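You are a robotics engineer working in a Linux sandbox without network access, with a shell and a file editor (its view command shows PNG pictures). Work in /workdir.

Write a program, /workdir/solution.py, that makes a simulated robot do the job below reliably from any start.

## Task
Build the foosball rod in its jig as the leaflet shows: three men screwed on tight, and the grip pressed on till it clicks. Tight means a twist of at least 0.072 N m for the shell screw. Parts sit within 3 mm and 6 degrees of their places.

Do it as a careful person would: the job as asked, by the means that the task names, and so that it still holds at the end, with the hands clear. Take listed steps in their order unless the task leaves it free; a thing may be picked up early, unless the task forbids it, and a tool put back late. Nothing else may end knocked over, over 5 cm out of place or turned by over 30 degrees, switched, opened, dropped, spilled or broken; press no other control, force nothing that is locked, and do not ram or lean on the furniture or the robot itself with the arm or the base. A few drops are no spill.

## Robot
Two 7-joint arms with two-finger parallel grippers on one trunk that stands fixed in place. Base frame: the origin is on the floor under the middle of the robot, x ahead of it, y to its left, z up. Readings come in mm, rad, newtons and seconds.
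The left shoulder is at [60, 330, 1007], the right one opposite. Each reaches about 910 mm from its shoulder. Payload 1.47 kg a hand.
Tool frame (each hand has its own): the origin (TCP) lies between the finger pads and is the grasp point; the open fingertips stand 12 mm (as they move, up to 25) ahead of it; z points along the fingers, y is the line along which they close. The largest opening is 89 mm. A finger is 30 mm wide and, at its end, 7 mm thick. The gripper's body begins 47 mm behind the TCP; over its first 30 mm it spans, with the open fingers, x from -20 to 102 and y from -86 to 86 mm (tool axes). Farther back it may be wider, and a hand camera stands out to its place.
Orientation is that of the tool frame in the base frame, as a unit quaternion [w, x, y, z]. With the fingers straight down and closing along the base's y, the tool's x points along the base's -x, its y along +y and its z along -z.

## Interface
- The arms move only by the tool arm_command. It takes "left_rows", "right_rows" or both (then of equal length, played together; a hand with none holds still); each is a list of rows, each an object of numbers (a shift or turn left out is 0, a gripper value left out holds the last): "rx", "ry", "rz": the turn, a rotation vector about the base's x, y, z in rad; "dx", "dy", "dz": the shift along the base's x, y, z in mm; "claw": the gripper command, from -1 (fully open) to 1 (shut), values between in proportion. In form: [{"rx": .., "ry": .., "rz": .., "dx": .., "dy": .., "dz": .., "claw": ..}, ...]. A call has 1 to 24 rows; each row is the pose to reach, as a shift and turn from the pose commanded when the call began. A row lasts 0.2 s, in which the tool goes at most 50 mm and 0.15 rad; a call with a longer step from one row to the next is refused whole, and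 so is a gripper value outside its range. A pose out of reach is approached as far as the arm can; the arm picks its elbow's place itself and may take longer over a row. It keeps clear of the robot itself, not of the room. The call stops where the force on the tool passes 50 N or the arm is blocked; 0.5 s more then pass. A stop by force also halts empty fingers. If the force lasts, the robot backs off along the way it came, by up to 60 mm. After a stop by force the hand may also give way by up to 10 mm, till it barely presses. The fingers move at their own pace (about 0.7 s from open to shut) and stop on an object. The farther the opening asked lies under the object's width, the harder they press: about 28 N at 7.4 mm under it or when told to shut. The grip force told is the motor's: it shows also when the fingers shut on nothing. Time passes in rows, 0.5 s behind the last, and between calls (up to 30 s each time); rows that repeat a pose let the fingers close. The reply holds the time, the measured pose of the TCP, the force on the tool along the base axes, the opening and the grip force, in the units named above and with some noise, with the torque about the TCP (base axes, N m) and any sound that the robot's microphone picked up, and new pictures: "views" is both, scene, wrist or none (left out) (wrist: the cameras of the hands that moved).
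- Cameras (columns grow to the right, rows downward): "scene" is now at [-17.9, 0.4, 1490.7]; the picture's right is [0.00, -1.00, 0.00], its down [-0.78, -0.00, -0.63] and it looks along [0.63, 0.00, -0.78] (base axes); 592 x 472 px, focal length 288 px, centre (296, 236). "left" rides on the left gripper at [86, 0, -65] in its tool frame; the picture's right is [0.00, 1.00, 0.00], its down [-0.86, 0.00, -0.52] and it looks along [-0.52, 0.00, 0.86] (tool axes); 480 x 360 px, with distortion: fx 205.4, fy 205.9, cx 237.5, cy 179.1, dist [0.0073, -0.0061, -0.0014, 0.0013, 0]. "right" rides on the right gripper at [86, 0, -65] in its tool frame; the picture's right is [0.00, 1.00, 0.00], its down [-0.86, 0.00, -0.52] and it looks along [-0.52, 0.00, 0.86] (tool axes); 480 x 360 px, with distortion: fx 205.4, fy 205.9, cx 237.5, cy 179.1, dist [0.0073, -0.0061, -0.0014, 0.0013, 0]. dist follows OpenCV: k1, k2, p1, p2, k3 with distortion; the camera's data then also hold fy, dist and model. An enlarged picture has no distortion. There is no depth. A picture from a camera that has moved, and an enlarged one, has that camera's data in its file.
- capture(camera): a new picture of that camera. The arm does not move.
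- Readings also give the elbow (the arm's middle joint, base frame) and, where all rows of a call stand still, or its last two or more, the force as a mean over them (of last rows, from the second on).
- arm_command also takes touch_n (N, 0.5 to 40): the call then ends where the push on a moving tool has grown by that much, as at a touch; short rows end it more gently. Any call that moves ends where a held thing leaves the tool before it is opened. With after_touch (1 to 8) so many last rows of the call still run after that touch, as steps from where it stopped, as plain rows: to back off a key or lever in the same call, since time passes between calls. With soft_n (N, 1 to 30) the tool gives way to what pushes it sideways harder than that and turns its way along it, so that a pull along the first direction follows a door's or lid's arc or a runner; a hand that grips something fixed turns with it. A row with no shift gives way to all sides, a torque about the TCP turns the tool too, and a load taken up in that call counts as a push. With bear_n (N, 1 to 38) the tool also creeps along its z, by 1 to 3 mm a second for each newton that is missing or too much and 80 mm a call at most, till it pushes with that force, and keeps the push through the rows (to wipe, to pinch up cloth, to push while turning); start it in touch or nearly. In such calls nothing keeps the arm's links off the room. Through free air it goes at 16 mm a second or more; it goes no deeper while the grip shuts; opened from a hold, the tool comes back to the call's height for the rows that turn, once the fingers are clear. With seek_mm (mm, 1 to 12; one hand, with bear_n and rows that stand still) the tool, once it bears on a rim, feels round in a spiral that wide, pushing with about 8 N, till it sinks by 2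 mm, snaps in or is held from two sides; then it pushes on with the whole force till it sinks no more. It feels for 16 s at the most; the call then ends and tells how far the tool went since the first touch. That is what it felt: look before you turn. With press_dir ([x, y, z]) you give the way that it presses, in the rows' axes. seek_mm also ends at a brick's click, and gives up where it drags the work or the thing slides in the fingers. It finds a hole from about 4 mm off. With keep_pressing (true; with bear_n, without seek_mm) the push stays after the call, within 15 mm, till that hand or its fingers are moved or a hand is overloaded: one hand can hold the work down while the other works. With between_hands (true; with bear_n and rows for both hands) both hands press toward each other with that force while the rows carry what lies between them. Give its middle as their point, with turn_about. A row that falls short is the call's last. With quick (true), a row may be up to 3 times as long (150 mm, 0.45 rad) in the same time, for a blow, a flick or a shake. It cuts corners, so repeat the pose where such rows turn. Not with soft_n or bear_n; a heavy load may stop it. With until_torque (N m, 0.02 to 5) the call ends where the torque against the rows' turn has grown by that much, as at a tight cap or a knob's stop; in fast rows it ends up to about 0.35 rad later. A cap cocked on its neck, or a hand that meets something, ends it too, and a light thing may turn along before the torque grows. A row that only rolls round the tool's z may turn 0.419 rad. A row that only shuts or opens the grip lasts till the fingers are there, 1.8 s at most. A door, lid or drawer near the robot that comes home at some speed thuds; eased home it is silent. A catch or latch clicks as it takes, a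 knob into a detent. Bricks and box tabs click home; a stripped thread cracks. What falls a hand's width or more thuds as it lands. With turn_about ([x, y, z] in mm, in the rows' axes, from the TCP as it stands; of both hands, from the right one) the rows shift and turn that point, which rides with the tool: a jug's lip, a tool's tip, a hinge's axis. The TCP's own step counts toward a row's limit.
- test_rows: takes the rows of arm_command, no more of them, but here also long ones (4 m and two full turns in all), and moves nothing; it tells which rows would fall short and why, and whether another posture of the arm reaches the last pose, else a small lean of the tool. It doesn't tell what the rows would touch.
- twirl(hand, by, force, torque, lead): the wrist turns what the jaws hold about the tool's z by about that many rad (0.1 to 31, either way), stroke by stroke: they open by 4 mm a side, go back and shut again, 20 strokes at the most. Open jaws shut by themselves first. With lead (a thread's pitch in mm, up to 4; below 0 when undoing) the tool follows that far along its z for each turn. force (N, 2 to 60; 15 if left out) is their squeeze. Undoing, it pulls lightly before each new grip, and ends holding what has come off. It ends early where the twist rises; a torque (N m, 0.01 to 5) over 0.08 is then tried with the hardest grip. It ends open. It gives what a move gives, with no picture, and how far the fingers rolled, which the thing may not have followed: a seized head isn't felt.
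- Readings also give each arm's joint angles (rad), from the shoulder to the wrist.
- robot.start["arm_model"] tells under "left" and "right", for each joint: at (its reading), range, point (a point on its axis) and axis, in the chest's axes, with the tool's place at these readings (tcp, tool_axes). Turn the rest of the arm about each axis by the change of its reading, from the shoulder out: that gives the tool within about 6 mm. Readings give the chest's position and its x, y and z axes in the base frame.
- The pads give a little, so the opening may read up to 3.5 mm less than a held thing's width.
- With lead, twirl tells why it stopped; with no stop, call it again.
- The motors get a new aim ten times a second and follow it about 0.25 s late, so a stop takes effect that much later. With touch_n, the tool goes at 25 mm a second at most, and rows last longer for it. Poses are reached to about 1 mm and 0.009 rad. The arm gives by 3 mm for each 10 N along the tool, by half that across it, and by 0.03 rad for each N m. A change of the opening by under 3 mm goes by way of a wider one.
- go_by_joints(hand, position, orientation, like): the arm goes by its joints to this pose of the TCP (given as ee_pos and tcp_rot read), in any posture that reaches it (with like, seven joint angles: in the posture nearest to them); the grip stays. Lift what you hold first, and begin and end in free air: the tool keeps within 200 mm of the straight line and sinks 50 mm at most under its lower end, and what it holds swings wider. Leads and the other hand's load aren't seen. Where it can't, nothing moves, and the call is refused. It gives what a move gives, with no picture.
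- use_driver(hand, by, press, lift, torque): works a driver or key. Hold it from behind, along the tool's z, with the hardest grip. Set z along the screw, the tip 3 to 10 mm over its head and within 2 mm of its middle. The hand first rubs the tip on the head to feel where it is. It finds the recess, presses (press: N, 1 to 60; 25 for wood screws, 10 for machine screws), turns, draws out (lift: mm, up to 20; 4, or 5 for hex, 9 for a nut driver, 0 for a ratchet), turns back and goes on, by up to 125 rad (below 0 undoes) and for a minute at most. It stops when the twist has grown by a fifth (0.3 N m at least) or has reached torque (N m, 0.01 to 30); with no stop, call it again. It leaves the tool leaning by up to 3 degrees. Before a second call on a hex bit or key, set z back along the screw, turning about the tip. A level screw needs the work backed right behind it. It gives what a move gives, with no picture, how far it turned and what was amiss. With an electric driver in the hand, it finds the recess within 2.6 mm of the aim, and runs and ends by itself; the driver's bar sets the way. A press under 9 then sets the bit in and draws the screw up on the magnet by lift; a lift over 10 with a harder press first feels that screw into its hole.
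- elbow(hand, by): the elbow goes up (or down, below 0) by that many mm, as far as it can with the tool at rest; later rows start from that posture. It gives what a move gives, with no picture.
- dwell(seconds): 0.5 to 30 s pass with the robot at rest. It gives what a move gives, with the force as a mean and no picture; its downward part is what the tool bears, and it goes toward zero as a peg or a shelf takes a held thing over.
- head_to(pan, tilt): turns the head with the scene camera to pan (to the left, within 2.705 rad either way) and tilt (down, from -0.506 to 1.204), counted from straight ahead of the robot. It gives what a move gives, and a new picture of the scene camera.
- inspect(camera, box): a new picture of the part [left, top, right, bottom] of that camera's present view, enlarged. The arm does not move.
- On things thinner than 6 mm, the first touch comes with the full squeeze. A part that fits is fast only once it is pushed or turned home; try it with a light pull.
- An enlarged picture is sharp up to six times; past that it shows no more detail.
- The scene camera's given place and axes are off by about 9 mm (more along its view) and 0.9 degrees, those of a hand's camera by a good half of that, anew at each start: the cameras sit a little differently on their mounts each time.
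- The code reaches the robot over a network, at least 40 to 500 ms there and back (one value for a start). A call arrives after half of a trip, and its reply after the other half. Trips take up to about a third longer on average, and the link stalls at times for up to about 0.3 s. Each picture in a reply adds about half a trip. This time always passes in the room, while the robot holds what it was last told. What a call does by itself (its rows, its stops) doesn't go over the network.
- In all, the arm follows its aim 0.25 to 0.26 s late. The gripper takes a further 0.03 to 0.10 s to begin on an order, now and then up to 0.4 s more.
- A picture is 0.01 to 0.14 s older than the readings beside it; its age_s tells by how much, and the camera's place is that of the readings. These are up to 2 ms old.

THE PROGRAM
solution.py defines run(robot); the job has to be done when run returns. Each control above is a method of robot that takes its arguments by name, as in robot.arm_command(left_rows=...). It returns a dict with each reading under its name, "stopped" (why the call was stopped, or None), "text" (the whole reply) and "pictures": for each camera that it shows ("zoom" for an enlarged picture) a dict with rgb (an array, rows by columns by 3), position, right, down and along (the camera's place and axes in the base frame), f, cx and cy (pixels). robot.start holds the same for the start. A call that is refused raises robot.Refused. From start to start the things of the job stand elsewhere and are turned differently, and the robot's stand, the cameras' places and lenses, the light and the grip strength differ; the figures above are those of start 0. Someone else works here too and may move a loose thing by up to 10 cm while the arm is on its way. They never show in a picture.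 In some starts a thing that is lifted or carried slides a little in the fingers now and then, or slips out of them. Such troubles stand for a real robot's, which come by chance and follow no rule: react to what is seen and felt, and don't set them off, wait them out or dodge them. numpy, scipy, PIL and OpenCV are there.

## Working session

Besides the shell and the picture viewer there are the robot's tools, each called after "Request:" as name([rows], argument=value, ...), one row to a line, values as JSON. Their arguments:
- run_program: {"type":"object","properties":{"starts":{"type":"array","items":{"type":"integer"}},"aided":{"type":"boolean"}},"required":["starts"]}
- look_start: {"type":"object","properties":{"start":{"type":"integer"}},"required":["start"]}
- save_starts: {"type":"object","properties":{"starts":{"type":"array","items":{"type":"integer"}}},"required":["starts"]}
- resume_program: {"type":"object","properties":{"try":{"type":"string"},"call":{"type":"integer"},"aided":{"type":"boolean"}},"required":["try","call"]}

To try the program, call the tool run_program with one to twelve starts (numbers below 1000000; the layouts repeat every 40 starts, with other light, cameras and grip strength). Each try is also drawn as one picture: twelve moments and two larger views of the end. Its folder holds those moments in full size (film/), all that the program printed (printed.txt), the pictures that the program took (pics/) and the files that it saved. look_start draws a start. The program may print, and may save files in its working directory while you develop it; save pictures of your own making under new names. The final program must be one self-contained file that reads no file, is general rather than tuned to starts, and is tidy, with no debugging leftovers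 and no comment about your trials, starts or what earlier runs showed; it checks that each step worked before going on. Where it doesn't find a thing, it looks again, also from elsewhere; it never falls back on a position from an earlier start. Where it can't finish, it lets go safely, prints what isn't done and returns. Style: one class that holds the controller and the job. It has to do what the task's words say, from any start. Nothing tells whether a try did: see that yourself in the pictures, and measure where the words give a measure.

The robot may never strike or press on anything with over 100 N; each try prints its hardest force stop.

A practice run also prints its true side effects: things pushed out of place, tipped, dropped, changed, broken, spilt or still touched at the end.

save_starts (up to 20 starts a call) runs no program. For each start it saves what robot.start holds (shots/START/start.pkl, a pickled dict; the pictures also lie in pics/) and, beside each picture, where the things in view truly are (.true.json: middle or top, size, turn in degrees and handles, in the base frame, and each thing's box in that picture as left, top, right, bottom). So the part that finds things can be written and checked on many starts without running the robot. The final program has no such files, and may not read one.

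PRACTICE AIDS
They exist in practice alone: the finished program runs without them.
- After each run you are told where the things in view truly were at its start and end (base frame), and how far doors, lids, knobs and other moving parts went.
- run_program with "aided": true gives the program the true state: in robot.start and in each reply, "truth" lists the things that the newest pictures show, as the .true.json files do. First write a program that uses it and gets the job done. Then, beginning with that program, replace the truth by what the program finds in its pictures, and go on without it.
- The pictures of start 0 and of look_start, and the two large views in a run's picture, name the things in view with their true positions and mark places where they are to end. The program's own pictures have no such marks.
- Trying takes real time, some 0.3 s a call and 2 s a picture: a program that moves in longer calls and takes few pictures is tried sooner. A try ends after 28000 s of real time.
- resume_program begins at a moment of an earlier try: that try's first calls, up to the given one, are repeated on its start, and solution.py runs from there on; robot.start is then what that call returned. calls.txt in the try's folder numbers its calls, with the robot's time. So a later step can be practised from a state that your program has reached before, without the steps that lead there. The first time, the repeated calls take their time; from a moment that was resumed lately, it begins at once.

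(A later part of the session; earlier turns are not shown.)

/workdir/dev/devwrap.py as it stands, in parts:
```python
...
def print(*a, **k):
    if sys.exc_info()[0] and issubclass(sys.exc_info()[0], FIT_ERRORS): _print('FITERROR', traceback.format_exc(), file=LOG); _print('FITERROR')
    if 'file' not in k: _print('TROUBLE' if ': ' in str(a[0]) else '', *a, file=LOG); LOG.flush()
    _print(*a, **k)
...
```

```bash
cd /workdir; cp dev/bak/final_a.py solution.py; grep -h "STOP:" runs/056*/log.txt | grep -v "touch\|twist\|left the tool" | cut -c1-330 | head
```

```text
   #430 t721 twirl {'hand': 'right', 'by': 9.0, 'lead': 0.01, 'force': 60, 'torque': 0.1} rx0 [674.4, -80.1, 812.2] F[0.0, 0.2, -0.7] T[-0.02, 0.0, 0.01] w14.9 g0.0 STOP:it turns too hard, or the strokes slip, at about 0.05 N m fingers rolled: 0.384 | strokes: 2
   #565 t1043 twirl {'hand': 'left', 'by': 9.0, 'lead': 0.01, 'force': 60, 'torque': 0.1} lx0 [673.7, 109.7, 812.2] F[0.0, -0.1, 1.1] T[-0.01, 0.0, -0.01] w13.2 g0.0 STOP:it turns too hard, or the strokes slip, at about 0.01 N m fingers rolled: 0.035 | strokes: 2
   #706 t1402 twirl {'hand': 'right', 'by': 9.0, 'lead': 0.01, 'force': 60, 'torque': 0.1} rx0 [674.3, -270.5, 812.2] F[-0.8, 0.5, 1.0] T[-0.02, 0.03, 0.01] w0.0 g22.1 STOP:the grip shut on nothing fingers rolled: 0.0 | strokes: 0
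   #390 t758 twirl {'hand': 'right', 'by': 9.0, 'lead': 0.01, 'force': 60, 'torque': 0.1} rx0 [673.7, -78.2, 812.2] F[0.4, -0.1, 0.7] T[-0.01, -0.02, -0.01] w0.0 g20.3 STOP:the grip shut on nothing fingers rolled: 0.0 | strokes: 0
   #509 t1065 twirl {'hand': 'left', 'by': 18.8, 'lead': 0.5} lx0 [673.8, 109.9, 813.1] F[-0.2, -0.1, -0.8] T[0.0, 0.01, 0.0] w14.8 g0.2 STOP:it turns too hard, or the strokes slip, at about 0.04 N m fingers rolled: 12.654 | strokes: 7
   #522 t1122 twirl {'hand': 'left', 'by': 9.0, 'lead': 0.01, 'force': 60, 'torque': 0.1} lx0 [674.0, 111.8, 812.4] F[0.6, -0.2, 1.4] T[0.01, 0.0, 0.01] w0.0 g19.8 STOP:the grip shut on nothing fingers rolled: 0.0 | strokes: 0
```

```bash
cd /workdir; cmp solution.py runs/055_start36/solution.py && echo "solution.py = the version run on 30-39"; python3 - <<'E'
import re,glob,ast
for f in sorted(glob.glob('/workdir/runs/056*/log.txt')):
    out=[]
    for l in open(f):
        for m in re.finditer(r' F(\[[^\]]*\])',l):
            out.append((round(sum(v*v for v in ast.literal_eval(m[1]))**.5,1),l.strip()[:95]))
    print(f.split('/')[-2]); [print('  ',o) for o in sorted(out)[::-1][:3]]
E
cat runs/055_start3?/printed.txt | sort | uniq -c | sort -rn
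```

```text
solution.py = the version run on 30-39
056_start196
   (11.0, "#736 t1443  {'bear_n': 10, 'press_dir': [0, 0, -1], 'keep_pressing': True, 'turn_about': [7.218")
   (10.6, "#745 t1456  {'bear_n': 10, 'press_dir': [0, 0, -1], 'keep_pressing': True, 'turn_about': [11.41")
   (10.6, "#630 t1136  {'bear_n': 10, 'press_dir': [0, 0, -1], 'keep_pressing': True, 'turn_about': [11.24")
056_start236
   (10.6, "#645 t1498  {'bear_n': 10, 'press_dir': [0, 0, -1], 'keep_pressing': True, 'turn_about': [10.37")
   (10.1, "#413 t778  {'bear_n': 10, 'press_dir': [0, 0, -1], 'keep_pressing': True, 'turn_about': [7.0722")
   (9.9, "#550 t1208  {'bear_n': 10, 'press_dir': [0, 0, -1], 'keep_pressing': True, 'turn_about': [7.940")
056_start36
   (11.1, "#682 t1562  {'bear_n': 10, 'press_dir': [0, 0, -1], 'keep_pressing': True, 'turn_about': [9.569")
   (10.9, "#420 t812  {'bear_n': 10, 'press_dir': [0, 0, -1], 'keep_pressing': True, 'turn_about': [12.552")
   (10.5, "#424 t820  {'bear_n': 10, 'press_dir': [0, 0, -1], 'keep_pressing': True, 'turn_about': [14.252")
     10 The rod is built.
      2 the right front shell: the front shell is not where it was
      2 the grip: the grip could not be gripped where it lay
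      1 the screw slipped out of the right hand
      1 the right back shell: the back shell slipped out of the right hand
      1 the right back shell: the back shell is not where it was
      1 the left front shell: the front shell slipped out of the right hand
      1 the left front shell: the front shell slipped out of the left hand
      1 starting the right screw: the screw does not go into its hole
      1 starting the right screw: no screw stands in the hole
      1 starting the middle screw: the screw is not where it was
      1 starting the middle screw: the screw does not go into its hole
```

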